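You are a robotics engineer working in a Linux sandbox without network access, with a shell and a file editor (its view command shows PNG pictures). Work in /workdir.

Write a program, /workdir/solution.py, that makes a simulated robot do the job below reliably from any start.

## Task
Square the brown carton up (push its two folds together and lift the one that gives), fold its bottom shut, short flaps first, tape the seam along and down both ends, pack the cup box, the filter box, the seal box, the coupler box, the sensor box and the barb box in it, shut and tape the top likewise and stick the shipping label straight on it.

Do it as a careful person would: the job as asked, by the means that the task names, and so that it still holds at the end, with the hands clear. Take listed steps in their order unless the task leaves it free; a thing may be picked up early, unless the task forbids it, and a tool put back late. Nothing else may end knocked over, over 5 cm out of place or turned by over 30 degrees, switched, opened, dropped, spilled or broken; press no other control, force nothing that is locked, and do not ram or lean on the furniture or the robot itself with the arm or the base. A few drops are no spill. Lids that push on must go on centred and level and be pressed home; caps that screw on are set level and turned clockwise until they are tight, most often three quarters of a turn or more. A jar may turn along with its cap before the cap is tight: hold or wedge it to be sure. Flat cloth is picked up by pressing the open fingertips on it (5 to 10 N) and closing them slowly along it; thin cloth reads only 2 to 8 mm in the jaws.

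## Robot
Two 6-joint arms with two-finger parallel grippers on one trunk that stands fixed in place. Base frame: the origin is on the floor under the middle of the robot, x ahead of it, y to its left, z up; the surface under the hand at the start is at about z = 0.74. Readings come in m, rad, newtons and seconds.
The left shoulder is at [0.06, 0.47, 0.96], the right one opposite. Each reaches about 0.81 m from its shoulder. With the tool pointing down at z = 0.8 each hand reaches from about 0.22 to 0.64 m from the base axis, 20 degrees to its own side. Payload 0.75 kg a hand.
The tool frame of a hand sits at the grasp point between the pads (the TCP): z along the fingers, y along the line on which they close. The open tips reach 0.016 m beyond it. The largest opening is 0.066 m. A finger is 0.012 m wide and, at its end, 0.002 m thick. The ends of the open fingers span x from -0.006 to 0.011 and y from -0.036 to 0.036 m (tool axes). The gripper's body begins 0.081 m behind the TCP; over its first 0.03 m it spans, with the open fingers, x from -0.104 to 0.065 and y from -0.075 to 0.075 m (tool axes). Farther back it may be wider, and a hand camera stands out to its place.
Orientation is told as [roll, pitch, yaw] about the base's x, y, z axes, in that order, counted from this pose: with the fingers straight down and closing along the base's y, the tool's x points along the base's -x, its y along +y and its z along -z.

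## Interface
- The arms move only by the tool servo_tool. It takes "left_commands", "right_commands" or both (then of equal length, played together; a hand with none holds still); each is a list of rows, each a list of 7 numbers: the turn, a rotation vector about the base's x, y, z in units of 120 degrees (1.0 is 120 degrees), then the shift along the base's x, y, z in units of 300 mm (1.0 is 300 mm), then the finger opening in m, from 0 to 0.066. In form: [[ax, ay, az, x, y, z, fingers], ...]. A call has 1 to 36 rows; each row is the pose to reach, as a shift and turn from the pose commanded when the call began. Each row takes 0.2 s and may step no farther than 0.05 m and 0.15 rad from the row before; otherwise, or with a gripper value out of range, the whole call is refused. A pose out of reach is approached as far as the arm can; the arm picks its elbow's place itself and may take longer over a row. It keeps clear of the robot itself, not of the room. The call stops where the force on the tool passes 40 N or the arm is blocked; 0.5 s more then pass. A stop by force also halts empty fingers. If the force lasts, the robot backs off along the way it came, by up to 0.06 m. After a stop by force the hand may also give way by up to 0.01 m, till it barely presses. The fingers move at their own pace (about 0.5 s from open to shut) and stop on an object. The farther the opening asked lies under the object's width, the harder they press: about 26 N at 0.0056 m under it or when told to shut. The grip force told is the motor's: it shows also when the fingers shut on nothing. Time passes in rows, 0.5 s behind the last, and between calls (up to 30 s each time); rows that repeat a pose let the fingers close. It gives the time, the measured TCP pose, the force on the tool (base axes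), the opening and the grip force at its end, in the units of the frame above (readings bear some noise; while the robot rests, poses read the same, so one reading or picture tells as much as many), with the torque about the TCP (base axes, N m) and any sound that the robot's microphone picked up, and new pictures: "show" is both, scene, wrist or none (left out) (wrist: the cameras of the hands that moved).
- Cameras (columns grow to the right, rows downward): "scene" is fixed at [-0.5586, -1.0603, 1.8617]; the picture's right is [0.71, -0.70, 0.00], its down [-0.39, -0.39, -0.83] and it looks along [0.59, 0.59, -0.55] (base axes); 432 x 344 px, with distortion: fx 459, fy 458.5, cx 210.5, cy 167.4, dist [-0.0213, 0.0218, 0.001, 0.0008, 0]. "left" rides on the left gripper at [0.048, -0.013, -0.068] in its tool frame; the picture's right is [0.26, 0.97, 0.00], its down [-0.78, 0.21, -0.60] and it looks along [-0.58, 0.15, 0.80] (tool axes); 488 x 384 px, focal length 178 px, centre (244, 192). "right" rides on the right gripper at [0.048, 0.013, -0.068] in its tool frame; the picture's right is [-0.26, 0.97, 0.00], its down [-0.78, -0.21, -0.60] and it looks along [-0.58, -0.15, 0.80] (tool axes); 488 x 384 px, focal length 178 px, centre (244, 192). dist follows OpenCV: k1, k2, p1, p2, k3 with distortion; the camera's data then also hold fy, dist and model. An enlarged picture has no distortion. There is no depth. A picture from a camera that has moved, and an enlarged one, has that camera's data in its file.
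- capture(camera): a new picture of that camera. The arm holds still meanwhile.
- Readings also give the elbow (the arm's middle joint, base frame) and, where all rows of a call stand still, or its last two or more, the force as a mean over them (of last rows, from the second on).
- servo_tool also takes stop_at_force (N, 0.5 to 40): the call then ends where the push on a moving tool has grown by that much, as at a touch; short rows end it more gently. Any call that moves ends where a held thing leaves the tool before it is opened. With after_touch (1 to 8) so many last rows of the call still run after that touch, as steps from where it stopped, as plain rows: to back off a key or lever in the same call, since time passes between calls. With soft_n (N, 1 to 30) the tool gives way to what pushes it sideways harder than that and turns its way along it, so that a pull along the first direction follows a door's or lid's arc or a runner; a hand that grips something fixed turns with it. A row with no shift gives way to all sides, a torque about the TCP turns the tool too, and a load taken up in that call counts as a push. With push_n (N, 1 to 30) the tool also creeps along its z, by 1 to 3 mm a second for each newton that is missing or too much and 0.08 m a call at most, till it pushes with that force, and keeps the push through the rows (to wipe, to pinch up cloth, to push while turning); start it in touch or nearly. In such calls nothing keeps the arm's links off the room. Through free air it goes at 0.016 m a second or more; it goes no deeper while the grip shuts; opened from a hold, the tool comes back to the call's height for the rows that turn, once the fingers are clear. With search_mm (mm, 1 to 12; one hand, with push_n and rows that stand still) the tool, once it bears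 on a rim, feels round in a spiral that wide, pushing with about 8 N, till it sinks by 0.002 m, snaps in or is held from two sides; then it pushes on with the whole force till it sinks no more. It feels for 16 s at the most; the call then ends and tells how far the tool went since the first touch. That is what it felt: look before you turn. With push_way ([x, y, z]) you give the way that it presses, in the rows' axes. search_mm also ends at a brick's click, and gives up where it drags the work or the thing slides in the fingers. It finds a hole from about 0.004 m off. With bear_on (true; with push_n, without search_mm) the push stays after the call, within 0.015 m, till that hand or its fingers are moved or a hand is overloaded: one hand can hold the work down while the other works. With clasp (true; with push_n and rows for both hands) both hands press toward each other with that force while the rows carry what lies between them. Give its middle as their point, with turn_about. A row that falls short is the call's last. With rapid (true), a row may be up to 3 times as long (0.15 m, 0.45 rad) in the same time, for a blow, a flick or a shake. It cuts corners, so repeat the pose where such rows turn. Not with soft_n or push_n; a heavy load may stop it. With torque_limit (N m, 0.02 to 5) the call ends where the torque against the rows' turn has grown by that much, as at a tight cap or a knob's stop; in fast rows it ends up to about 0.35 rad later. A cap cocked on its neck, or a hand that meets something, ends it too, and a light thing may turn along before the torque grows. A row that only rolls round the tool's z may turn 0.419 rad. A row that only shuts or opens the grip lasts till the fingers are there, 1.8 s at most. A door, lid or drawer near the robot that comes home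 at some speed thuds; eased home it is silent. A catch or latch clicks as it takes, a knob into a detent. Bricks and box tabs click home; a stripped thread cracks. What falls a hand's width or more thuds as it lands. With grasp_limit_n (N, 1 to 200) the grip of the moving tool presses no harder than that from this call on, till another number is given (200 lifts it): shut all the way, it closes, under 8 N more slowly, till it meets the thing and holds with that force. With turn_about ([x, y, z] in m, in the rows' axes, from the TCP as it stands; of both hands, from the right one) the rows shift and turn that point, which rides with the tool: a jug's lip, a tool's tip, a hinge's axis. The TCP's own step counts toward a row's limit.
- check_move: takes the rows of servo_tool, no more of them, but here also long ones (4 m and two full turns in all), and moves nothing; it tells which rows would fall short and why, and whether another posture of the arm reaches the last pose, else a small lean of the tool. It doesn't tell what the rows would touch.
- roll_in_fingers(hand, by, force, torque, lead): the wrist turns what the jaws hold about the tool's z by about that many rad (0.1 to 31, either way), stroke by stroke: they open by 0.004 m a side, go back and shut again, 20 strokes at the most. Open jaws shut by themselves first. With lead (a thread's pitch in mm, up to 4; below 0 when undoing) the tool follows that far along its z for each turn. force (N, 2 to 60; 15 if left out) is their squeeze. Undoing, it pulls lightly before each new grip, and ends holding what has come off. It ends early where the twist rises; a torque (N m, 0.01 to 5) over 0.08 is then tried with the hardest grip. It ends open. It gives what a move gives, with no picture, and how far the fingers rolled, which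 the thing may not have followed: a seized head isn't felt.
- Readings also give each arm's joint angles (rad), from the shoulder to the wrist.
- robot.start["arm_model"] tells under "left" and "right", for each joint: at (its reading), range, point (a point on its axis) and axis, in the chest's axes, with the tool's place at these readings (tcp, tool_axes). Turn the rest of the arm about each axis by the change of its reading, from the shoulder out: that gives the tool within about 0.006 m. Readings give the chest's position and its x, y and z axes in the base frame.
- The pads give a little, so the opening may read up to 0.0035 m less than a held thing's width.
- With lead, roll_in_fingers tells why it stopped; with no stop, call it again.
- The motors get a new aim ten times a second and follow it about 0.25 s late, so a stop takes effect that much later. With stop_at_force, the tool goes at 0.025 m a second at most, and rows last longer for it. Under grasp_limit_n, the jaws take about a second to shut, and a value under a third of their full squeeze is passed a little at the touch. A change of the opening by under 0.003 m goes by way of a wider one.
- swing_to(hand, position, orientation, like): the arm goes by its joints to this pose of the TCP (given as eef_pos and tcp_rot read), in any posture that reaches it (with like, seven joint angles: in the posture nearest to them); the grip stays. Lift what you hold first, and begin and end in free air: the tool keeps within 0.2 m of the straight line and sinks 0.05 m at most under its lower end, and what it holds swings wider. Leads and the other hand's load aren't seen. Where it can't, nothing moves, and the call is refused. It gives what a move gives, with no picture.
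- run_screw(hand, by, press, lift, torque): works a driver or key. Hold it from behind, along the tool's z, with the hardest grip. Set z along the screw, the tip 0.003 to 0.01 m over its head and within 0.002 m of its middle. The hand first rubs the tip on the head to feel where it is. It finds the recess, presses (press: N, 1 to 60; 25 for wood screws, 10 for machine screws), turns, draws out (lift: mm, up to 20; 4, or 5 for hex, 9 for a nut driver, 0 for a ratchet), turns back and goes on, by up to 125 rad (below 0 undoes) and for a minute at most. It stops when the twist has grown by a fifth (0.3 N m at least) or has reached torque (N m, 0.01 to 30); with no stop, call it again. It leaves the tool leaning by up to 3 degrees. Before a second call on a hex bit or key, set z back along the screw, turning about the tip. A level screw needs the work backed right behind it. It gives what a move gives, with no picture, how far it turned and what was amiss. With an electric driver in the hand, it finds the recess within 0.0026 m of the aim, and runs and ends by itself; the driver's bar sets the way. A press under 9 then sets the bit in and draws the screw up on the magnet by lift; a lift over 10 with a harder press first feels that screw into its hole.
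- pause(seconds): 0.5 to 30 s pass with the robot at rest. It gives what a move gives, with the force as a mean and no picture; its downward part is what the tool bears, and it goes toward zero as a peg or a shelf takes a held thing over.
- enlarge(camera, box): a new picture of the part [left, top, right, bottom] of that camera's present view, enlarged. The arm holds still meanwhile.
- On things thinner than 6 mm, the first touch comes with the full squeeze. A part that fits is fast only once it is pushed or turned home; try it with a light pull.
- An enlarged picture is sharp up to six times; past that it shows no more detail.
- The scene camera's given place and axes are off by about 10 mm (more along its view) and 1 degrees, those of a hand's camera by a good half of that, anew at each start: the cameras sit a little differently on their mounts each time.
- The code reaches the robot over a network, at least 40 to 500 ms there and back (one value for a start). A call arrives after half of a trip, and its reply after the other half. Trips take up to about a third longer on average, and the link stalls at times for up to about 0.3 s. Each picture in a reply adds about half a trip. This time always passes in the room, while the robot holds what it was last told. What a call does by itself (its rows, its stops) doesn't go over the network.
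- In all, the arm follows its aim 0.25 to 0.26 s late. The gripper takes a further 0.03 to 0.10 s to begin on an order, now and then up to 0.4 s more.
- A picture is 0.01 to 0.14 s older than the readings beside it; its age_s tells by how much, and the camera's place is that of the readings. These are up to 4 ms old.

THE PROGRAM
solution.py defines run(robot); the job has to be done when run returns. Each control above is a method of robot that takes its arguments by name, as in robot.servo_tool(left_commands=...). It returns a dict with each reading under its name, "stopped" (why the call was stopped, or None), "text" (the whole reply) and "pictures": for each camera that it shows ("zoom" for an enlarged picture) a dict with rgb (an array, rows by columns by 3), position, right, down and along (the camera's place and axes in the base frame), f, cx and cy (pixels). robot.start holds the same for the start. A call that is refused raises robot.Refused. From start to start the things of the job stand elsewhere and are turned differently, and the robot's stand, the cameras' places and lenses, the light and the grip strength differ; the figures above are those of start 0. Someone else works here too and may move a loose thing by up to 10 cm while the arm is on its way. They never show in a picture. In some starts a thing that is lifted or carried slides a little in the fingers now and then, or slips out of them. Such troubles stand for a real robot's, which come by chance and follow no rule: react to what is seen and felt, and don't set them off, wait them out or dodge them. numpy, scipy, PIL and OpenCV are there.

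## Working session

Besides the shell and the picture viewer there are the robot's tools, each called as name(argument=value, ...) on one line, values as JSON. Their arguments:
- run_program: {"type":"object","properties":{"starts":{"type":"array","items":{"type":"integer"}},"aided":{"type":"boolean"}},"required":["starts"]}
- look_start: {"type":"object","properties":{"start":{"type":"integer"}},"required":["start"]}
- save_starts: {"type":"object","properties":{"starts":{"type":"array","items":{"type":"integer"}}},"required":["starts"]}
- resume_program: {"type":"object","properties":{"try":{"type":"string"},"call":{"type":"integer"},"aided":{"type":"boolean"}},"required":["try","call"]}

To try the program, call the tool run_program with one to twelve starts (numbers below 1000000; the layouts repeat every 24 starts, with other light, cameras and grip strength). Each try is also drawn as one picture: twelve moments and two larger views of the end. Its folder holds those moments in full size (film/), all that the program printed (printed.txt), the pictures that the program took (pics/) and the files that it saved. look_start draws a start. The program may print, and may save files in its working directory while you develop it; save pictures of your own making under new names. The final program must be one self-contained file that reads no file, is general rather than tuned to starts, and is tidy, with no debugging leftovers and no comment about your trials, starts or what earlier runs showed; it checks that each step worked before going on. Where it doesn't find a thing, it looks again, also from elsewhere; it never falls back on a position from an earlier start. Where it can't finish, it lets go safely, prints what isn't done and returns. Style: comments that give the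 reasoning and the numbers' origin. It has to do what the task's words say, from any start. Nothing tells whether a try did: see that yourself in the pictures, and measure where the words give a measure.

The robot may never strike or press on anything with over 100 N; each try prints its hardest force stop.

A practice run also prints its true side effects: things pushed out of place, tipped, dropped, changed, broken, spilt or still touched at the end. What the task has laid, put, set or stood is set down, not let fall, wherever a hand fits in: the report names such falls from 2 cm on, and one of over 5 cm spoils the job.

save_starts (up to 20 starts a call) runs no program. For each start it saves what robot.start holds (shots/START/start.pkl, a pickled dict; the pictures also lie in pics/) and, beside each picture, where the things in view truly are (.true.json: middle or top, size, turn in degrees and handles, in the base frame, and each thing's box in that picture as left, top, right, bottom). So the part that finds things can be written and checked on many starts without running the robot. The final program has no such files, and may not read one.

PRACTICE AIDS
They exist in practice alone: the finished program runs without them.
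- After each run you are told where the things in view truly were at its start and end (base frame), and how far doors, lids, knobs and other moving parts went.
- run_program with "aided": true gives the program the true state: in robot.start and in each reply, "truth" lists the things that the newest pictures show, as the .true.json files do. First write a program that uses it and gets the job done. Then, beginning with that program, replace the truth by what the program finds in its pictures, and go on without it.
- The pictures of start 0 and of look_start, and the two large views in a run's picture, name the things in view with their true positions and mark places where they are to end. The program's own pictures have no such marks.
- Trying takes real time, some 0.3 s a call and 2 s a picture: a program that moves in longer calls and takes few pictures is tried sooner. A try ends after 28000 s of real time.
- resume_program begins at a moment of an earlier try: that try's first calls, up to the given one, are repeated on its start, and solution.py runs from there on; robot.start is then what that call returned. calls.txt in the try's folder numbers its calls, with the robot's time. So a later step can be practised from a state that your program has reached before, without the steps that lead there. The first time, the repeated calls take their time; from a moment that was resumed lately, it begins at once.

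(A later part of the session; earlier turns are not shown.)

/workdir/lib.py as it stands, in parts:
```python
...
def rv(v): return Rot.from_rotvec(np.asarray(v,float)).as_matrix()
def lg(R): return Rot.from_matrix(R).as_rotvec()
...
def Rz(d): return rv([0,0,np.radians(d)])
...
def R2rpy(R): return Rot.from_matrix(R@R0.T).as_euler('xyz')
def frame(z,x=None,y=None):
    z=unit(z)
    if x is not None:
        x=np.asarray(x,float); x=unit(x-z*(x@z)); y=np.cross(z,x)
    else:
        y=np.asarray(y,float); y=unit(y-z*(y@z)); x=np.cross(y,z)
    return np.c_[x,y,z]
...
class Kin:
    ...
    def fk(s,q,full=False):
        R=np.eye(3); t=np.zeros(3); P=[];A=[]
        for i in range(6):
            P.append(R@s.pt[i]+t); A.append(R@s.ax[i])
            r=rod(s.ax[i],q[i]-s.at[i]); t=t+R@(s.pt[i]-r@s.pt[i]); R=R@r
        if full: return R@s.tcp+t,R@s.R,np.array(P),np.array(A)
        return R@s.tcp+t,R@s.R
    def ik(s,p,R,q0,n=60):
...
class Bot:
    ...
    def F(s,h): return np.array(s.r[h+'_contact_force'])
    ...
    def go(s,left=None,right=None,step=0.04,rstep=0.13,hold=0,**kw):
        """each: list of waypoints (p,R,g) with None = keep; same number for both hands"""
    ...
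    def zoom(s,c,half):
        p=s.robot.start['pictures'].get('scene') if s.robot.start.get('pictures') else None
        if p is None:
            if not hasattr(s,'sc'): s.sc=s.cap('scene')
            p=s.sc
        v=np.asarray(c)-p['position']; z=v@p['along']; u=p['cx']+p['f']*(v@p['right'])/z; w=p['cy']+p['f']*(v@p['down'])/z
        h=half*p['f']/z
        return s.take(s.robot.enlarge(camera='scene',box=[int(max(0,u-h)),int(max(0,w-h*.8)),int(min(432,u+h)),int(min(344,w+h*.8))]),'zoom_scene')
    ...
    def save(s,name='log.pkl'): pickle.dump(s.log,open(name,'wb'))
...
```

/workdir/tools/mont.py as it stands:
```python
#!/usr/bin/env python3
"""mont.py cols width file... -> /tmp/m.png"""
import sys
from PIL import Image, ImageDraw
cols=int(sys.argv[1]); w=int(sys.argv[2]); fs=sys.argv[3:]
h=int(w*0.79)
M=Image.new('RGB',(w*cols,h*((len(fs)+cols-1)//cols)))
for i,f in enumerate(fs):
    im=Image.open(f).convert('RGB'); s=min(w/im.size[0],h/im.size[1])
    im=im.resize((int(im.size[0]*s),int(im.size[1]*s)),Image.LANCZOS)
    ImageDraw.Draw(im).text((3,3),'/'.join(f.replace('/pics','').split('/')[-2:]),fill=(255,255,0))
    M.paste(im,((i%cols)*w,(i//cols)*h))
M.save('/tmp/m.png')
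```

```bash
cd /workdir && cat > tools/fit.py <<'E'
import sys; sys.path.insert(0,'/workdir')
from lib import *
from scipy.optimize import least_squares
for run in sys.argv[1:]:
    V,X=pickle.load(open(run+'/ba.pkl','rb'))
    am=V[0]['r']['arm_model']; K={h:Kin(am[h],np.array([0,0,.96])) for h in H}
    D=[v for v in V if v['h'] in H and v['cnt']>=40]
    for v in D:
        h=v['h']; v['q']=np.array(v['r'][h+'_joint angles'])[J]; p,R,P,A=K[h].fk(v['q'],True); v['fk']=(p,R,P,A)
        v['ct']=R.T@(v['c']-p); v['Rc']=R.T@v['R']
    def res(x,mode,out=False):
        o=[]
        for v in D:
            h=v['h']; y=x[7:19] if h=='left' else x[19:31]
            p,R=K[h].fk(v['q']+y[:6]*(mode>0))
            c=p+R@(y[6:9]+rv(y[9:12])@v['ct']); Rc=R@rv(y[9:12])@v['Rc']
            m=np.array([.4,0,.9]); C=m+x[:3]+(1+x[6])*rv(x[3:6])@(v['C']-m); Rt=rv(x[3:6])@v['Rt']
            o.append(np.r_[(C-c)*1e3,np.degrees(lg(Rt@Rc.T))*5])
        if out: return np.array(o)
        return np.r_[np.ravel(o),x[7:13]/0.02,x[19:25]/0.02]
    for mode in (0,1):
        s=least_squares(res,np.zeros(31),args=(mode,),loss='soft_l1'); o=res(s.x,mode,True); x=s.x
        print(run,mode,'rms mm',o[:,:3].std(0).round(2),'deg',(o[:,3:].std(0)/5).round(2),'glob',(x[:3]*1e3).round(1),np.degrees(x[3:6]).round(2),x[6].round(4))
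        for y in (x[7:19],x[19:31]): print('   dq',np.degrees(y[:6]).round(2),'t',(y[6:9]*1e3).round(1),'r',np.degrees(y[9:]).round(2))
    if run==sys.argv[1]:
      for v,e in zip(D,o):
        if v['cnt']>75: print(v['h'],v['cnt'],v['q'].round(2),e[:3].round(1),(e[3:]/5).round(2),'tool',(v['fk'][1].T@e[3:]/5).round(2))
E
python3 tools/fit.py runs/006_start20 runs/006_start19
```

```text
runs/006_start20 0 rms mm [1.72 2.2  2.54] deg [2.02 0.71 0.74] glob [-5.4  0.9  2.2] [-0.07  0.17 -1.55] 0.0003
   dq [-0.  0.  0.  0.  0.  0.] t [ 2.2 -2.7 -1.3] r [-1.39 -1.89  3.05]
   dq [ 0.  0.  0. -0. -0.  0.] t [ 4.2  6.2 -5.4] r [-2.62  1.78  4.38]
runs/006_start20 1 rms mm [0.7  0.8  1.08] deg [0.1  0.13 0.07] glob [-5.9 -8.1  0.2] [ 0.3   0.68 -2.67] 0.0007
   dq [ 1.64  0.64 -0.64 -1.72 -1.74  0.  ] t [ 1.6 -2.   0. ] r [0.16 0.24 2.09]
   dq [-2.1  -0.23  0.68  3.32  2.3  -0.  ] t [ 3.7  2.9 -4.6] r [ 0.17 -0.2   3.22]
right 100 [1.1  0.58 0.8  0.   1.78 1.1 ] [-0.  -0.6 -0.8] [-0.11 -0.05  0.08] tool [ 0.11 -0.05 -0.08]
left 97 [0.65 0.34 1.12 0.05 1.69 0.56] [ 0.2  0.7 -0. ] [-0.01  0.   -0.03] tool [0.01 0.   0.03]
left 88 [ 0.49  0.16  1.49 -0.15  1.63 -0.1 ] [ 0.5 -1.5  0.3] [0.09 0.03 0.08] tool [-0.05  0.08 -0.08]
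right 102 [ 0.39  0.21  1.64 -0.22  1.39 -1.28] [-0.3 -0.1  0.1] [ 0.1  -0.08  0.02] tool [ 0.1  -0.09  0.  ]
left 140 [ 0.67  0.16  1.61 -0.1   1.37  0.02] [ 0.6 -0.   0.5] [0.01 0.07 0.04] tool [ 0.04  0.06 -0.03]
right 87 [ 0.8  -0.1   1.89 -0.4   0.96  0.15] [-0.1  0.6 -1.1] [ 0.09 -0.04  0.05] tool [-0.04 -0.1   0.  ]
right 98 [ 0.07  0.18  1.56  0.18  1.35 -0.63] [-0.2  0.4 -0. ] [0.07 0.1  0.02] tool [-0.12  0.03 -0.  ]
right 92 [ 0.58  0.19  1.44  0.28  0.96 -0.16] [ 0.1 -0.7  0.4] [0.02 0.16 0.07] tool [-0.13  0.12  0.03]
right 108 [ 0.63 -0.17  1.77 -0.11  1.2  -0.08] [-0.2  1.6  0.2] [-0.05 -0.03 -0.09] tool [0.08 0.02 0.06]
left 118 [ 0.62  0.29  1.62 -0.1   1.   -0.17] [0.4 0.2 0.3] [-0.07  0.07 -0.06] tool [ 0.11 -0.02  0.04]
right 144 [ 0.65 -0.07  1.59 -0.12  1.56  0.08] [ 0.3 -0.8 -0.7] [ 0.11 -0.01  0.06] tool [-0.09 -0.07 -0.05]
right 81 [ 0.68 -0.1   1.83 -0.09  1.59 -0.3 ] [ 0.2 -1.4 -1.7] [ 0.14 -0.19  0.12] tool [ 0.1  -0.22 -0.09]
left 79 [ 0.35 -0.41  1.94  0.22  1.7  -0.69] [ 0.2 -0.7 -0.1] [ 0.1  -0.02  0.08] tool [-0.07  0.06 -0.09]
left 96 [ 0.32  0.01  1.82  0.13  1.   -0.28] [ 0.2 -0.   0.7] [ 0.01  0.06 -0.03] tool [0.03 0.06 0.02]
right 145 [ 0.33  0.12  1.71 -0.09  1.33 -0.88] [-0.2 -0.  -0.1] [ 0.09 -0.07  0.03] tool [ 0.04 -0.11 -0.02]
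left 81 [ 0.02  0.09  1.79  0.6   1.08 -1.18] [-0.4 -0.5  0. ] [ 0.08 -0.09 -0.06] tool [-0.07  0.02  0.11]
right 92 [ 0.13  0.18  1.31  0.29  1.9  -0.35] [-0.3 -0.2 -1.2] [-0.02 -0.1   0.01] tool [ 0.07 -0.07 -0.02]
right 113 [ 0.44  0.33  1.53 -0.01  1.48 -0.21] [ 0.9 -0.8  0.6] [0.24 0.26 0.01] tool [-0.34  0.06 -0.07]
right 107 [0.75 0.04 1.68 0.07 0.98 0.35] [0.3 0.3 1.5] [-0.08  0.2   0.03] tool [0.   0.22 0.02]
left 110 [ 0.47  0.21  1.74  0.1   0.81 -0.26] [0.2 0.1 1.1] [-0.1   0.15 -0.08] tool [0.19 0.05 0.01]
left 114 [ 0.7   0.68  0.65 -0.1   1.94  0.38] [-0.8  0.3 -1. ] [ 0.02 -0.15 -0.02] tool [-0.07 -0.14 -0.01]
runs/006_start19 0 rms mm [1.81 1.99 2.88] deg [1.53 0.87 0.89] glob [ 3.8 -3.5 -0.2] [-0.1  -0.66  0.31] -0.0094
   dq [ 0.  0. -0.  0.  0.  0.] t [-4.7 -4.8  3.8] r [ 1.05  0.86 -1.17]
   dq [-0.  0. -0. -0. -0. -0.] t [-3.8 -4.3 -0.2] r [ 2.47 -2.73 -0.96]
runs/006_start19 1 rms mm [0.65 0.8  2.27] deg [0.09 0.23 0.07] glob [ 5.3  1.2 -2.7] [-0.65 -0.75  0.97] -0.0109
   dq [-1.29  0.1   0.36  2.2   0.2  -0.  ] t [-2.3 -4.3  5.8] r [0.05 0.09 0.23]
   dq [ 1.66  0.2   0.55 -3.1  -3.25 -0.  ] t [-2.3 -2.1 -1.4] r [-0.1 -0.5  0.4]
```

```bash
cd /workdir
cat >> lib.py <<'E'
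DQ={20:{'left':[1.64,0.64,-0.64,-1.72,-1.74,-2.09],'right':[-2.1,-0.23,0.68,3.32,2.3,3.22]},
    19:{'left':[-1.29,0.1,0.36,2.2,0.2,-0.23],'right':[1.66,0.2,0.55,-3.1,-3.25,0.4]}}
class CBot(Bot):
    """works in true coordinates"""
    def __init__(s,robot,dq,state=None):
        import sys
        sys.stdout=open('out.txt','w',buffering=1)
        s.dq={h:np.radians(dq[h]) for h in H}; s.n=-1; s.states={}
        s.rc={};s.qc={}
        super().__init__(robot)
        for h in H: s.sync(h)
        if state:
            s.cmd,s.rc,s.qc,s.grip,T=pickle.load(open('/workdir/runs/%s/states.pkl'%state[0],'rb'))[state[1]]; s.n=state[1]
            s.T={**T,**s.T}
    def take(s,r,tag):
        r=super().take(r,tag); s.n+=1
        s.states[s.n]=(dict(s.cmd),dict(s.rc),dict(s.qc),dict(s.grip),dict(s.T))
        pickle.dump(s.states,open('states.pkl','wb'))
        ex=[l for l in r['text'].split('\n') if not l.startswith(('left','right','chest','t:')) and 'times;' not in l]
        if ex and ex!=['']: print('  [%d]'%s.n,ex)
        return r
    def pose(s,h): return s.kin[h].fk(s.q(h)+s.dq[h])
    def sync(s,h): s.cmd[h]=s.pose(h); s.rc[h]=s.kin[h].fk(s.q(h)); s.qc[h]=s.q(h)+s.dq[h]
    def play(s,paths,**kw):
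        n=max(len(v) for v in paths.values())
        paths={h:list(v)+[v[-1]]*(n-len(v)) for h,v in paths.items()}
        for i in range(0,n,36):
            a={}
            for h,v in paths.items():
                p0,Rc=s.rc[h]; rows=[]; worst=0
                for p,R,g in v[i:i+36]:
                    q,e=s.kin[h].ik(p,R,s.qc[h]); worst=max(worst,e); s.qc[h]=q
                    a1,B1=s.kin[h].fk(q); a2,B2=s.kin[h].fk(q-s.dq[h])
                    pr,Rr=p+a2-a1,B2@B1.T@R
                    rows.append([*map(float,lg(Rr@Rc.T)/np.radians(120)),*map(float,(pr-p0)/0.3),float(g)])
                if worst>1e-3: print('IK short',h,round(worst,4),q.round(2))
                s.rc[h]=(pr,Rr); s.cmd[h]=(np.array(p),R); s.grip[h]=g
                a[h+'_commands']=rows
            r=s.robot.servo_tool(**a,**kw)
            if r['stopped']:
                s.r=r
                for h in paths: s.sync(h)
            s.take(r,'servo')
            if r['stopped']: break
        return r
    def swing(s,h,p,R,like=None):
        q,e=s.kin[h].ik(np.array(p,float),R,s.qc[h] if like is None else like,200)
        if e>1e-3: print('IK short swing',h,e,q)
        pr,Rr=s.kin[h].fk(q-s.dq[h])
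        s.cmd[h]=(np.array(p,float),R); s.rc[h]=(pr,Rr); s.qc[h]=q
        return s.take(s.robot.swing_to(hand=h,position=[float(x) for x in pr],orientation=[float(x) for x in R2rpy(Rr)],like=[float(x) for x in np.insert(q,2,0)]),'swing')
    def show(s,h,tag=''):
        p,R=s.pose(h)
        print('[%d]'%s.n,tag,h[0],p.round(3),'d',((p-s.cmd[h][0])*1e3).round(0),np.degrees(lg(R@s.cmd[h][1].T)).round(1),'F',s.F(h).round(0),'T',s.r[h+'_wrist_torque'],'g',s.r[h+'_finger_gap'],round(s.r[h+'_grasp_force']))
    def tr(s,tag=''):
        o=[]
        for t in s.log[-1][1].get('truth',[]):
            n=t['name']
            if 'now' in t: o.append(''.join(w[0] for w in n.split()[2:])+'=%d'%t['now'])
            elif n in('brown carton','red tape gun'): o.append('%s %s y%d t%d'%(n[-3:],t['centre'],t['yaw'],t['tilt']))
        print('[%d] t%.0f'%(s.n,s.r['t']),tag,' '.join(sorted(o)))
E
cat > solution.py <<'E'
import sys
sys.path.insert(0,"/workdir")
from lib import *
def run(robot):
    b=CBot(robot,DQ[20])
    c=b.T['brown carton']; Y=Rz(c['yaw']+90); o=np.array([*c['centre'][:2],0.74])
    P=lambda x,y,z:o+Y@[x,y,z]
    def tip(p,R): return p-0.016*R[:,2]
    RL=Y@frame([0,-np.cos(.75),-np.sin(.75)],x=[0,1,-1])
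    RR=Y@frame([0,np.cos(1.05),-np.sin(1.05)],x=[0,-1,-1])
    b.go(left=[(tip(P(0,0.135,0.08),RL),RL,0.05),(tip(P(0,0.135,0.008),RL),)],right=[(tip(P(0,-0.29,0.1),RR),RR,0.05),(tip(P(0,-0.29,0.008),RR),)],step=0.025,hold=1)
    for h in H: b.show(h)
    b.go(left=(tip(P(0,0.122,0.004),RL),),right=(tip(P(0,-0.28,0.003),RR),),step=0.005,hold=1,show='both')
    for h in H: b.show(h)
    b.tr()
    def arc(a,sq=0.0): 
        a=np.radians(a); return tip(P(0,-0.11-0.158*np.cos(a)+sq,0.003+0.156*np.sin(a)),RR)
    for A in ([0],[3,6,10],[15,20,25,30],[35,40,45,50,55,60],[65,70,75,80,85,90]):
        b.go(right=[(arc(a),) for a in A],step=0.006)
        for h in H: b.show(h)
        b.zoom(P(0,-0.05,0.05),0.3); b.tr(str(A[-1]))
    b.go(right=(arc(90)+Y@[0,-0.08,0.05],),step=0.01)
    for i in range(3):
        b.tr(); b.take(robot.pause(seconds=2),'pause')
    b.zoom(P(0,-0.05,0.05),0.3); b.tr()
E
```

```text
(no output)
```

run_program(starts=[20], aided=true)

```text
start 20: the program ran to its end; ended at 34 s after 17 calls; force stops 2, the hardest at 40 N; side effects: none; picture: runs/007_start20/film.png
truly, at the start (base frame, m): brown carton middle [0.409, 0.059, 0.742], turned -74.0 degrees; cup box middle [0.599, 0.407, 0.765], turned 135.0 degrees; brown carton inside top [0.369, 0.047, 0.823], turned -74.0 degrees; filter box middle [0.535, 0.478, 0.765], turned 128.0 degrees; seal box middle [0.539, 0.354, 0.765], turned 130.0 degrees; coupler box middle [0.475, 0.425, 0.765], turned 137.0 degrees; sensor box middle [0.479, 0.3, 0.765], turned 136.0 degrees; barb box middle [0.416, 0.372, 0.765], turned 129.0 degrees; shipping label middle [0.409, -0.455, 0.815], turned -89.0 degrees; brown carton front bottom flap middle [0.324, 0.034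, 0.742], turned to 0.0 degrees (shut 90.0, open 0.0); brown carton left bottom flap middle [0.319, 0.064, 0.748], turned to 0.0 degrees (shut 90.0, open 0.0); brown carton back bottom flap middle [0.369, -0.119, 0.751], turned to 0.0 degrees (shut 90.0, open 0.0); brown carton left wall middle [0.401, 0.088, 0.748], turned to 2.0 degrees (shut 90.0, open 0.0); brown carton back wall middle [0.454, -0.094, 0.751], turned to 178.0 degrees (shut 90.0, open 0.0); parts board middle [0.513, 0.395, 0.744], turned 132.0 degrees; brown carton left top flap middle [0.482, 0.112, 0.748], turned to 0.0 degrees (shut 90.0, open 0.0)
truly, at the end (base frame, m): brown carton middle [0.404, 0.07, 0.742], turned -71.0 degrees; cup box middle [0.599, 0.407, 0.765], turned 135.0 degrees; brown carton inside top [0.364, 0.056, 0.823], turned -71.0 degrees; filter box middle [0.535, 0.478, 0.765], turned 128.0 degrees; seal box middle [0.539, 0.354, 0.765], turned 130.0 degrees; coupler box middle [0.475, 0.425, 0.765], turned 137.0 degrees; sensor box middle [0.479, 0.3, 0.765], turned 136.0 degrees; barb box middle [0.416, 0.372, 0.765], turned 129.0 degrees; shipping label middle [0.409, -0.455, 0.815], turned -89.0 degrees; brown carton left wall middle [0.394, 0.098, 0.748], turned to 2.0 degrees (shut 90.0, open 0.0); brown carton left top flap middle [0.475, 0.126, 0.748], turned to 0.0 degrees (shut 90.0, open 0.0); brown carton left bottom flap middle [0.314, 0.071, 0.748], turned to 0.0 degrees (shut 90.0, open 0.0); brown carton front top flap middle [0.488, 0.099, 0.742], turned to 0.0 degrees (shut 90.0, open 0.0); brown carton front bottom flap middle [0.32, 0.041, 0.742], turned to 0.0 degrees (shut 90.0, open 0.0); brown carton back wall middle [0.456, -0.081, 0.751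], turned to 178.0 degrees (shut 90.0, open 0.0); brown carton back bottom flap middle [0.372, -0.11, 0.751], turned to 0.0 degrees (shut 90.0, open 0.0)
truly, parts that move: brown carton front bottom flap turns from 90 (shut) to 0 (open) degrees: 0 at the start, 0 to 0 on the way, 0 at the end; brown carton left bottom flap turns from 90 (shut) to 0 (open) degrees: 0 at the start, 0 to 0 on the way, 0 at the end; brown carton back bottom flap turns from 90 (shut) to 0 (open) degrees: 0 at the start, 0 to 0 on the way, 0 at the end; brown carton left wall turns from 90 (shut) to 0 (open) degrees: 2 at the start, 2 to 2 on the way, 2 at the end; brown carton back wall turns from 90 (shut) to 0 (open) degrees: 178 at the start, 178 to 178 on the way, 178 at the end; brown carton left top flap turns from 90 (shut) to 0 (open) degrees: 0 at the start, 0 to 0 on the way, 0 at the end; brown carton back top flap turns from 90 (shut) to 0 (open) degrees: 0 at the start, 0 to 0 on the way, 0 at the end; brown carton right top flap turns from 90 (shut) to 0 (open) degrees: -0 at the start, -0 to -0 on the way, -0 at the end
```

```bash
cd /workdir && cat > tools/last.sh <<'E'
#!/bin/bash
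# last.sh [cols] [width] [glob]
d=$(ls -d /workdir/runs/* | tail -1); echo $d; cat $d/out.txt; rm -f /tmp/m.png; /workdir/tools/mont.py ${1:-4} ${2:-400} $d/pics/${3:-*zoom}.png
E
chmod +x tools/last.sh; tools/last.sh 3 432
```

```text
/workdir/runs/007_start20
[1]  l [0.365 0.204 0.76 ] d [-3.  4.  1.] [-0.4  0.8 -0.1] F [-1.  0.  3.] T [0.04, 0.04, 0.03] g 0.0498 0
[1]  r [ 0.493 -0.219  0.806] d [ 1.  9. 44.] [2.5 1.2 0.1] F [-10.  -6.  35.] T [-0.35, 1.38, 0.14] g 0.0518 5
STOP servo stopped in row 3 (right hand): the force on the tool passed its limit at 40 N (the readings are from after the stop); the commanded pose is now the measured one
  [2] ['stops so far: 1, the hardest at 40 N', 'stopped in row 3 (right hand): the force on the tool passed its limit at 40 N (the readings are from after the stop); the commanded pose is now the measured one']
[2]  l [0.365 0.202 0.757] d [0. 0. 0.] [0. 0. 0.] F [ 2. -1. -4.] T [0.03, 0.0, 0.05] g 0.0498 0
[2]  r [ 0.495 -0.218  0.808] d [0. 0. 0.] [0. 0. 0.] F [-0.  0.  2.] T [0.01, -0.03, -0.03] g 0.0517 0
[2] t6  btf=0 bw=178 gun [0.442, -0.269, 0.772] y7 t8 lbf=0 ltf=0 lw=2 rtf=0 ton [0.409, 0.061, 0.742] y-73 t0
STOP servo stopped in row 9 (right hand): the force on the tool passed its limit at 40 N (the readings are from after the stop); the commanded pose is now the measured one
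  [3] ['stops so far: 2, the hardest at 40 N', 'stopped in row 9 (right hand): the force on the tool passed its limit at 40 N (the readings are from after the stop); the commanded pose is now the measured one']
[3]  l [0.365 0.203 0.757] d [-0.  1.  1.] [-0. -0.  0.] F [ 1. -1.  1.] T [-0.02, 0.02, -0.01] g 0.0498 0
[3]  r [ 0.506 -0.207  0.809] d [0. 0. 0.] [0. 0. 0.] F [-2. -1.  3.] T [-0.04, 0.02, -0.02] g 0.0511 0
[4] t9 0 btf=0 bw=178 gun [0.45, -0.255, 0.772] y4 t8 lbf=0 ltf=0 lw=2 rtf=0 ton [0.404, 0.07, 0.742] y-71 t0
  [5] ['stops so far: 2, the hardest at 40 N']
[5]  l [0.365 0.203 0.757] d [-0.  1.  1.] [-0. -0.  0.] F [-1.  0.  2.] T [0.0, 0.01, 0.01] g 0.0498 0
[5]  r [ 0.496 -0.194  0.803] d [12. 10. 19.] [ 1.8 -2.  -0.9] F [ 6.  4. 11.] T [0.06, 0.28, -0.08] g 0.0489 0
[6] t12 10 btf=0 bw=178 gun [0.447, -0.263, 0.772] y4 t9 lbf=0 ltf=0 lw=2 rtf=0 ton [0.404, 0.07, 0.742] y-71 t0
  [7] ['stops so far: 2, the hardest at 40 N']
[7]  l [0.365 0.203 0.757] d [0. 1. 1.] [-0.1 -0.   0.1] F [-0.  0. -1.] T [0.02, -0.01, -0.01] g 0.0498 0
[7]  r [ 0.478 -0.189  0.825] d [ -1.  -3. -10.] [-0.7  0.8 -0. ] F [ 2.  1. -2.] T [-0.03, -0.01, 0.06] g 0.0498 0
[8] t15 30 bbf=0 bw=178 gun [0.444, -0.276, 0.769] y8 t0 lbf=0 ltf=0 lw=2 rtf=0 ton [0.404, 0.07, 0.742] y-71 t0
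  [9] ['stops so far: 2, the hardest at 40 N']
[9]  l [0.365 0.203 0.757] d [0. 1. 1.] [-0.1 -0.   0.1] F [ 0. -0.  0.] T [0.01, -0.02, 0.01] g 0.0498 0
[9]  r [ 0.464 -0.134  0.878] d [  1.  -4. -14.] [-0.9  1.2  0.1] F [ 0. -0. -3.] T [0.03, -0.07, -0.04] g 0.0498 0
[10] t19 60 bbf=0 btf=0 bw=178 lbf=0 ltf=0 lw=2 rtf=0 ton [0.404, 0.07, 0.742] y-71 t0
  [11] ['stops so far: 2, the hardest at 40 N']
[11]  l [0.365 0.203 0.757] d [0. 1. 1.] [-0.  -0.1  0. ] F [-0. -0. -0.] T [0.0, -0.02, 0.02] g 0.0498 0
[11]  r [ 0.445 -0.058  0.913] d [ 4. -4.  0.] [-0.7 -0.2  0.1] F [-3. -4. -0.] T [0.01, 0.0, 0.05] g 0.0498 0
[12] t24 90 btf=0 bw=178 fbf=0 ftf=0 lbf=0 ltf=0 lw=2 ton [0.404, 0.07, 0.742] y-71 t0
  [13] ['stops so far: 2, the hardest at 40 N']
[13] t26  btf=0 bw=178 fbf=0 ftf=0 lbf=0 ltf=0 lw=2 ton [0.404, 0.07, 0.742] y-71 t0
  [14] ['stops so far: 2, the hardest at 40 N']
[14] t29  bbf=0 bw=178 fbf=0 ftf=0 lbf=0 ltf=0 lw=2 ton [0.404, 0.07, 0.742] y-71 t0
  [15] ['stops so far: 2, the hardest at 40 N']
[15] t31  bbf=0 bw=178 fbf=0 ftf=0 lbf=0 ltf=0 lw=2 ton [0.404, 0.07, 0.742] y-71 t0
  [16] ['stops so far: 2, the hardest at 40 N']
[17] t34  bbf=0 bw=178 fbf=0 ftf=0 lbf=0 ltf=0 lw=2 ton [0.404, 0.07, 0.742] y-71 t0
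```

View /tmp/m.png

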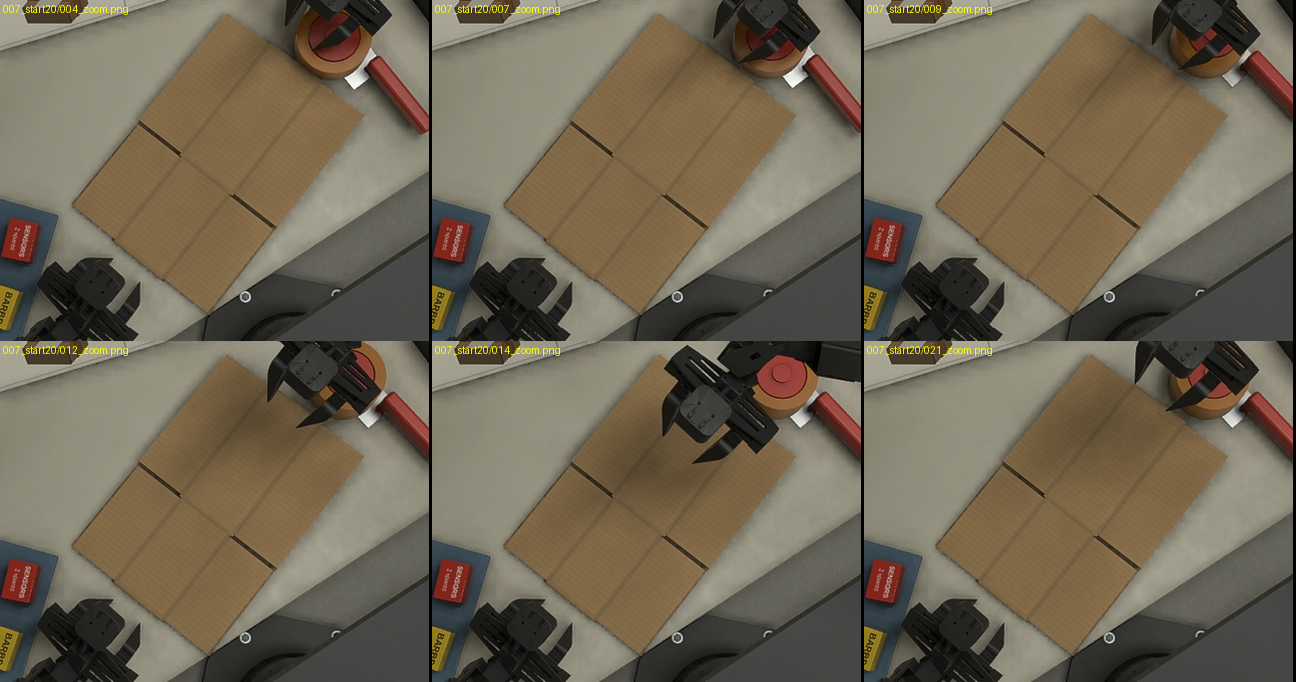

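```bash
cd /workdir && cat > tools/ortho_all.py <<'E'
import pickle,numpy as np,cv2
from PIL import Image
res=0.0045
xs=np.arange(1.0,0.05,-res); ys=np.arange(0.75,-0.7,-res)
X,Y=np.meshgrid(xs,ys,indexing='ij'); out=[]
for s in range(24):
    p=pickle.load(open(f'shots/{s}/start.pkl','rb'))['pictures']['scene']
    v=np.stack([X,Y,0*X+0.74],-1)-p['position']; z=v@p['along']
    im=cv2.remap(p['rgb'],(p['cx']+p['f']*(v@p['right'])/z).astype('f4'),(p['cy']+p['f']*(v@p['down'])/z).astype('f4'),cv2.INTER_LINEAR)
    for x in (0.2,0.4,0.6,0.8):
        for y in np.arange(-0.6,0.7,0.2): cv2.circle(im,(int((0.75-y)/res),int((1-x)/res)),2 if abs(y)<.01 and x==0.4 else 1,(0,255,0),-1)
    cv2.putText(im,str(s),(3,14),0,0.5,(255,255,0)); out.append(im)
Image.fromarray(np.vstack([np.hstack(out[i:i+6]) for i in range(0,24,6)])).save('/tmp/m.png')
E
python3 tools/ortho_all.py
```

```text
(no output)
```

View /tmp/m.png

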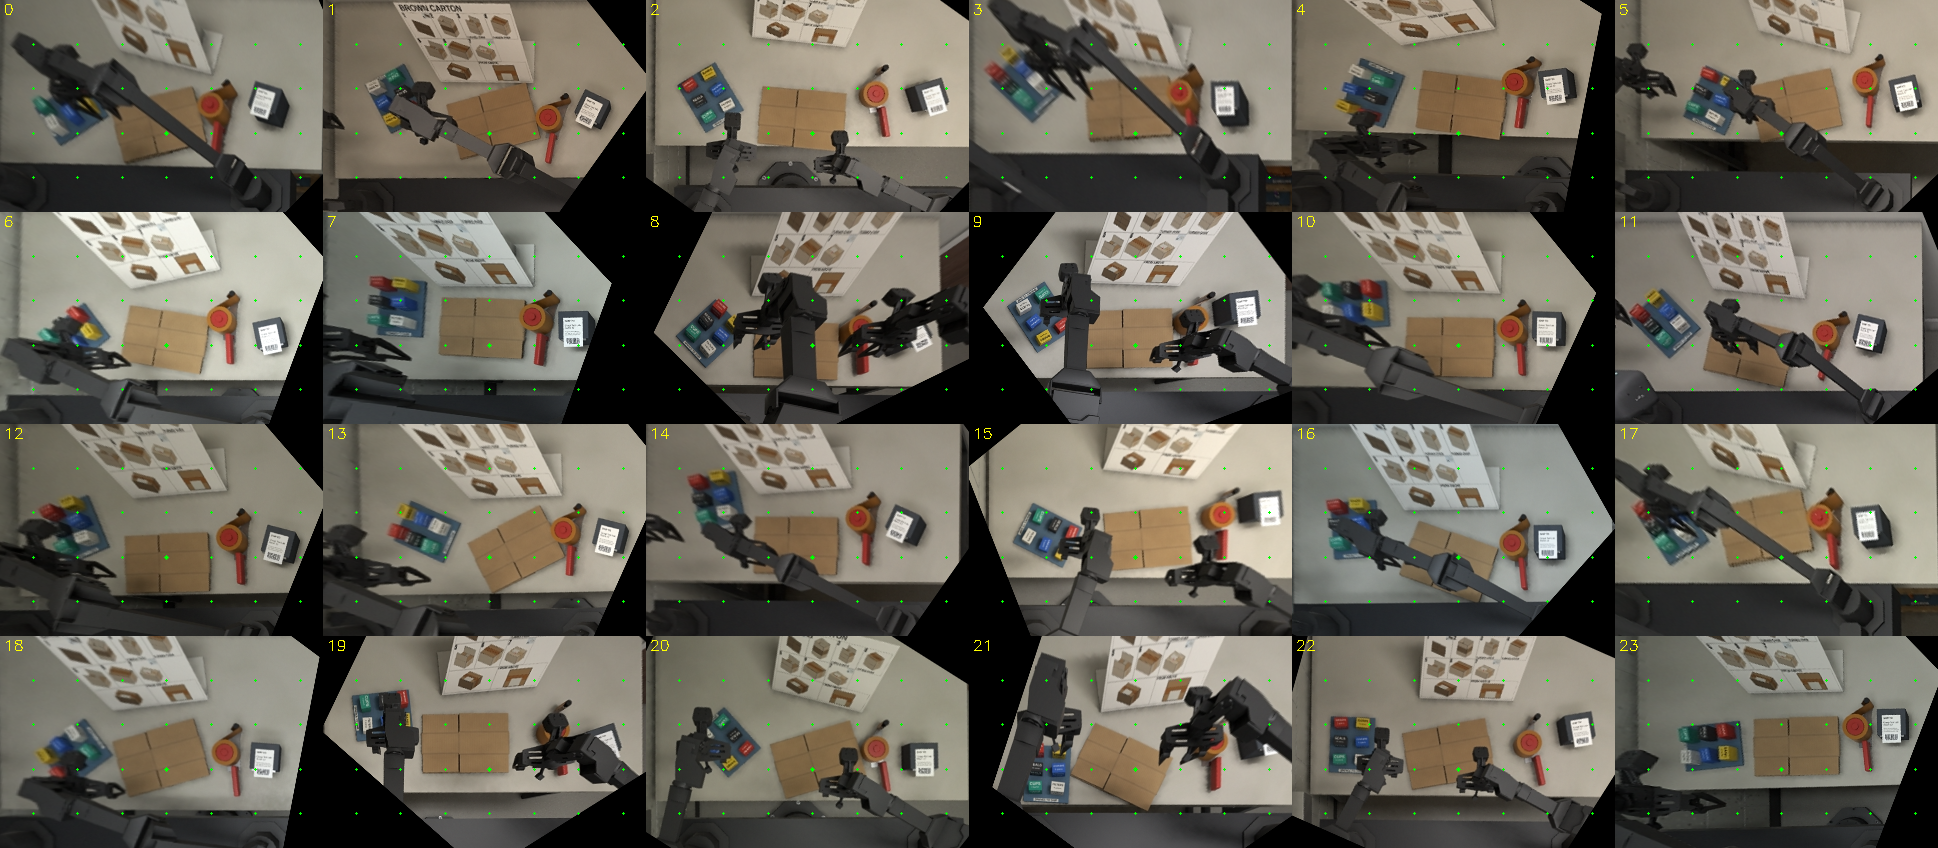

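```bash
cd /workdir && sed -i "s/if not l.startswith(('left','right','chest','t:'))/if not l.startswith(('left','right','chest','t:','stop'))/" lib.py && cat > solution.py <<'E'
import sys
sys.path.insert(0,"/workdir")
from lib import *
def tip(p,R): return p-0.016*R[:,2]
def run(robot):
    b=CBot(robot,DQ[20])
    c=b.T['brown carton']; Y=Rz(c['yaw']+90); o=np.array([*c['centre'][:2],0.74])
    P=lambda x,y,z:o+Y@[x,y,z]
    A=frame([0,0,-1],x=[0,1,0]); B=frame([0,0,-1],x=[0,-1,0])
    b.go(left=[(P(0,0.06,0.08),Y@A,0.05),(P(0,0.06,0.018),)],right=[(P(0,-0.17,0.12),Y@B,0.05),(P(0,-0.17,0.02),)],step=0.025,hold=1)
    for h in H: b.show(h)
    Y=np.eye(3); o=np.array([0.41,0.11,0.74])
    b.go(left=(P(0,0.06,0.018),A),right=(P(0,-0.17,0.02),B),step=0.01,show='scene')
    for h in H: b.show(h)
    b.tr()
    c=b.T['brown carton']; Y=Rz(c['yaw']+90); o=np.array([*c['centre'][:2],0.74])
    RL=Y@frame([0,-np.cos(.8),-np.sin(.8)],x=[0,1,-1])
    RR=Y@frame([0,np.cos(1.15),-np.sin(1.15)],x=[0,-1,-1])
    b.go(left=[(P(0,0.06,0.08),),(tip(P(0,0.135,0.08),RL),RL,0.05),(tip(P(0,0.135,0.008),RL),)],right=[(P(0,-0.17,0.08),),(tip(P(0,-0.285,0.08),RR),RR,0.05),(tip(P(0,-0.285,0.008),RR),)],step=0.025,hold=1)
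    for h in H: b.show(h)
    b.go(left=(tip(P(0,0.118,0.002),RL),),right=(tip(P(0,-0.28,0.001),RR),),step=0.005,hold=1)
    for h in H: b.show(h)
    b.tr()
    def arc(a,sq=0.006): 
        a=np.radians(a); return tip(P(0,-0.11-0.158*np.cos(a)+sq,0.003+0.15*np.sin(a)),RR)
    for A in ([0],[3,6,10],[15,20,25,30],[35,40,45,50,55,60],[65,70,75,80,85,90]):
        b.go(right=[(arc(a),) for a in A],step=0.006)
        for h in H: b.show(h)
        b.zoom(P(0,-0.05,0.05),0.3); b.tr(str(A[-1]))
    b.go(right=(arc(90)+Y@[0,-0.08,0.05],),step=0.01)
    for i in range(3):
        b.tr(); b.take(robot.pause(seconds=2),'pause')
    b.zoom(P(0,-0.05,0.05),0.3); b.tr()
E
```

```text
(no output)
```

run_program(starts=[20], aided=true)

```text
start 20: the program ran to its end; ended at 37 s after 19 calls; force stops 0; side effects: none; picture: runs/008_start20/film.png
truly, at the start (base frame, m): brown carton middle [0.409, 0.059, 0.742], turned -74.0 degrees; cup box middle [0.599, 0.407, 0.765], turned 135.0 degrees; brown carton inside top [0.369, 0.047, 0.823], turned -74.0 degrees; filter box middle [0.535, 0.478, 0.765], turned 128.0 degrees; seal box middle [0.539, 0.354, 0.765], turned 130.0 degrees; coupler box middle [0.475, 0.425, 0.765], turned 137.0 degrees; sensor box middle [0.479, 0.3, 0.765], turned 136.0 degrees; barb box middle [0.416, 0.372, 0.765], turned 129.0 degrees; shipping label middle [0.409, -0.455, 0.815], turned -89.0 degrees; brown carton front bottom flap middle [0.324, 0.034, 0.742], turned to 0.0 degrees (shut 90.0, open 0.0); brown carton left bottom flap middle [0.319, 0.064, 0.748], turned to 0.0 degrees (shut 90.0, open 0.0); brown carton back bottom flap middle [0.369, -0.119, 0.751], turned to 0.0 degrees (shut 90.0, open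 0.0); brown carton left wall middle [0.401, 0.088, 0.748], turned to 2.0 degrees (shut 90.0, open 0.0); brown carton back wall middle [0.454, -0.094, 0.751], turned to 178.0 degrees (shut 90.0, open 0.0); parts board middle [0.513, 0.395, 0.744], turned 132.0 degrees; brown carton left top flap middle [0.482, 0.112, 0.748], turned to 0.0 degrees (shut 90.0, open 0.0)
truly, at the end (base frame, m): brown carton middle [0.406, 0.102, 0.742], turned -85.0 degrees; cup box middle [0.599, 0.407, 0.765], turned 135.0 degrees; brown carton inside top [0.364, 0.098, 0.823], turned -85.0 degrees; filter box middle [0.535, 0.478, 0.765], turned 128.0 degrees; seal box middle [0.539, 0.354, 0.765], turned 130.0 degrees; coupler box middle [0.475, 0.425, 0.765], turned 137.0 degrees; sensor box middle [0.479, 0.3, 0.765], turned 136.0 degrees; barb box middle [0.416, 0.372, 0.765], turned 129.0 degrees; shipping label middle [0.409, -0.455, 0.815], turned -89.0 degrees; brown carton left wall middle [0.403, 0.132, 0.748], turned to 2.0 degrees (shut 90.0, open 0.0); brown carton left bottom flap middle [0.319, 0.124, 0.748], turned to 0.0 degrees (shut 90.0, open 0.0); brown carton left top flap middle [0.488, 0.14, 0.748], turned to 0.0 degrees (shut 90.0, open 0.0); brown carton front bottom flap middle [0.317, 0.094, 0.742], turned to 0.0 degrees (shut 90.0, open 0.0); brown carton front top flap middle [0.494, 0.111, 0.742], turned to 0.1 degrees (shut 90.0, open 0.0); parts board middle [0.513, 0.395, 0.744], turned 132.0 degrees; brown carton back wall middle [0.421, -0.057, 0.751], turned to 178.0 degrees (shut 90.0, open 0.0)
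truly, parts that move: brown carton front bottom flap turns from 90 (shut) to 0 (open) degrees: 0 at the start, 0 to 0 on the way, 0 at the end; brown carton left bottom flap turns from 90 (shut) to 0 (open) degrees: 0 at the start, 0 to 0 on the way, 0 at the end; brown carton back bottom flap turns from 90 (shut) to 0 (open) degrees: 0 at the start, 0 to 0 on the way, 0 at the end; brown carton left wall turns from 90 (shut) to 0 (open) degrees: 2 at the start, 2 to 2 on the way, 2 at the end; brown carton back wall turns from 90 (shut) to 0 (open) degrees: 178 at the start, 178 to 178 on the way, 178 at the end; brown carton left top flap turns from 90 (shut) to 0 (open) degrees: 0 at the start, 0 to 0 on the way, 0 at the end; brown carton back top flap turns from 90 (shut) to 0 (open) degrees: 0 at the start, 0 to 0 on the way, 0 at the end; brown carton front top flap turns from 90 (shut) to 0 (open) degrees: 0.1 at the start, 0.1 to 0.1 on the way, 0.1 at the end
```

```bash
cd /workdir && tools/last.sh 3 400
```

```text
/workdir/runs/008_start20
[1]  l [0.392 0.119 0.763] d [-0.  2.  5.] [-0.8  0.2  0.2] F [-1.  0.  8.] T [0.06, 0.02, 0.09] g 0.0497 0
[1]  r [ 0.451 -0.105  0.768] d [-5. -1.  8.] [-0.2  2.1  0.3] F [-1.  0.  2.] T [-0.04, 0.0, -0.02] g 0.0498 0
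[2]  l [0.404 0.16  0.763] d [ -6. -10.   5.] [-1.4  0.2 -0.8] F [ 2. -5.  6.] T [0.0, -0.19, -0.14] g 0.0497 0
[2]  r [ 0.42  -0.07   0.768] d [ 10. -10.   8.] [ 0.   1.1 -0.8] F [ 2. -1.  5.] T [-0.02, -0.18, 0.0] g 0.0504 0
[2] t7  bbf=0 btf=0 bw=178 ftf=0 lbf=0 ltf=0 lw=2 ton [0.409, 0.095, 0.742] y-85 t0
[3]  l [0.39  0.242 0.761] d [-6.  1.  1.] [-0.5  1.3 -0.4] F [-2.  1.  2.] T [0.02, 0.06, -0.02] g 0.0502 0
[3]  r [ 0.431 -0.194  0.773] d [-3.  1. 11.] [0.5 1.6 0.9] F [-0.  1.  5.] T [-0.12, -0.09, 0.03] g 0.0497 0
[4]  l [0.394 0.23  0.756] d [-3.  6.  3.] [-0.5  1.1  0.1] F [-3.  2.  2.] T [-0.03, 0.04, -0.03] g 0.0498 0
[4]  r [ 0.43  -0.19   0.767] d [-4.  0. 11.] [0.5 1.6 1. ] F [-2.  0.  6.] T [-0.19, -0.1, 0.11] g 0.0501 0
[4] t11  bbf=0 btf=0 bw=178 gun [0.437, -0.282, 0.77] y6 t2 lbf=0 ltf=0 lw=2 ton [0.409, 0.096, 0.742] y-86 t0
[5]  l [0.395 0.229 0.757] d [-3.  6.  3.] [-0.6  1.   0.1] F [-3.  3.  5.] T [-0.01, -0.04, 0.0] g 0.0498 0
[5]  r [ 0.428 -0.179  0.763] d [-4. -6.  6.] [-0.1  2.3  0.6] F [-3. -3.  2.] T [0.01, -0.03, -0.01] g 0.05 0
[6] t13 0 bbf=0 btf=0 bw=178 gun [0.437, -0.283, 0.769] y6 t0 lbf=0 ltf=0 lw=2 ton [0.406, 0.102, 0.742] y-85 t0
[7]  l [0.395 0.229 0.757] d [-2.  5.  3.] [-0.6  0.9  0.1] F [-2.  3.  4.] T [-0.03, -0.04, 0.04] g 0.0498 0
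[7]  r [ 0.424 -0.177  0.777] d [-8. -7. -6.] [-0.6  3.4  0.7] F [-1.  0. -2.] T [-0.02, -0.05, -0.01] g 0.05 0
[8] t15 10 bbf=0 btf=0 bw=178 gun [0.437, -0.283, 0.769] y6 t0 lbf=0 ltf=0 lw=2 ton [0.406, 0.102, 0.742] y-85 t0
[9]  l [0.395 0.228 0.757] d [-3.  5.  3.] [-0.6  1.  -0.1] F [-2.  3.  4.] T [-0.02, -0.05, -0.05] g 0.0498 0
[9]  r [ 0.423 -0.158  0.824] d [-7. -7. -9.] [-0.8  3.7  0.7] F [ 0. -1. -3.] T [0.05, -0.08, 0.01] g 0.05 0
[10] t18 30 bbf=0 btf=0 bw=178 gun [0.437, -0.283, 0.769] y6 t0 lbf=0 ltf=0 lw=2 ton [0.406, 0.102, 0.742] y-85 t0
[11]  l [0.396 0.228 0.757] d [-2.  5.  3.] [-0.5  0.8 -0. ] F [-3.  2.  4.] T [0.03, -0.06, 0.0] g 0.0498 0
[11]  r [ 0.422 -0.1    0.887] d [-3. -6. -0.] [-0.5  2.6  0.9] F [-2. -3.  1.] T [0.04, -0.06, 0.01] g 0.05 0
[12] t22 60 btf=0 bw=178 fbf=0 ftf=0 lbf=0 ltf=0 lw=2 ton [0.406, 0.102, 0.742] y-85 t0
[13]  l [0.396 0.228 0.757] d [-1.  4.  4.] [-0.6  0.7 -0. ] F [-2.  3.  3.] T [0.03, -0.07, 0.01] g 0.0498 0
[13]  r [ 0.417 -0.02   0.907] d [-1. -5. -0.] [-0.6  2.3  0.9] F [-5. -6. -1.] T [0.05, -0.05, -0.01] g 0.05 0
[14] t26 90 btf=0 bw=178 fbf=0 ftf=0 lbf=0 ltf=0 lw=2 ton [0.406, 0.102, 0.742] y-85 t0
[15] t29  bw=178 fbf=0 ftf=0 lbf=0 ltf=0 lw=2 ton [0.406, 0.102, 0.742] y-85 t0
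[16] t32  bw=178 fbf=0 ftf=0 lbf=0 ltf=0 lw=2 ton [0.406, 0.102, 0.742] y-85 t0
[17] t34  bw=178 fbf=0 ftf=0 lbf=0 ltf=0 lw=2 ton [0.406, 0.102, 0.742] y-85 t0
[19] t37  bw=178 fbf=0 ftf=0 lbf=0 ltf=0 lw=2 ton [0.406, 0.102, 0.742] y-85 t0
```

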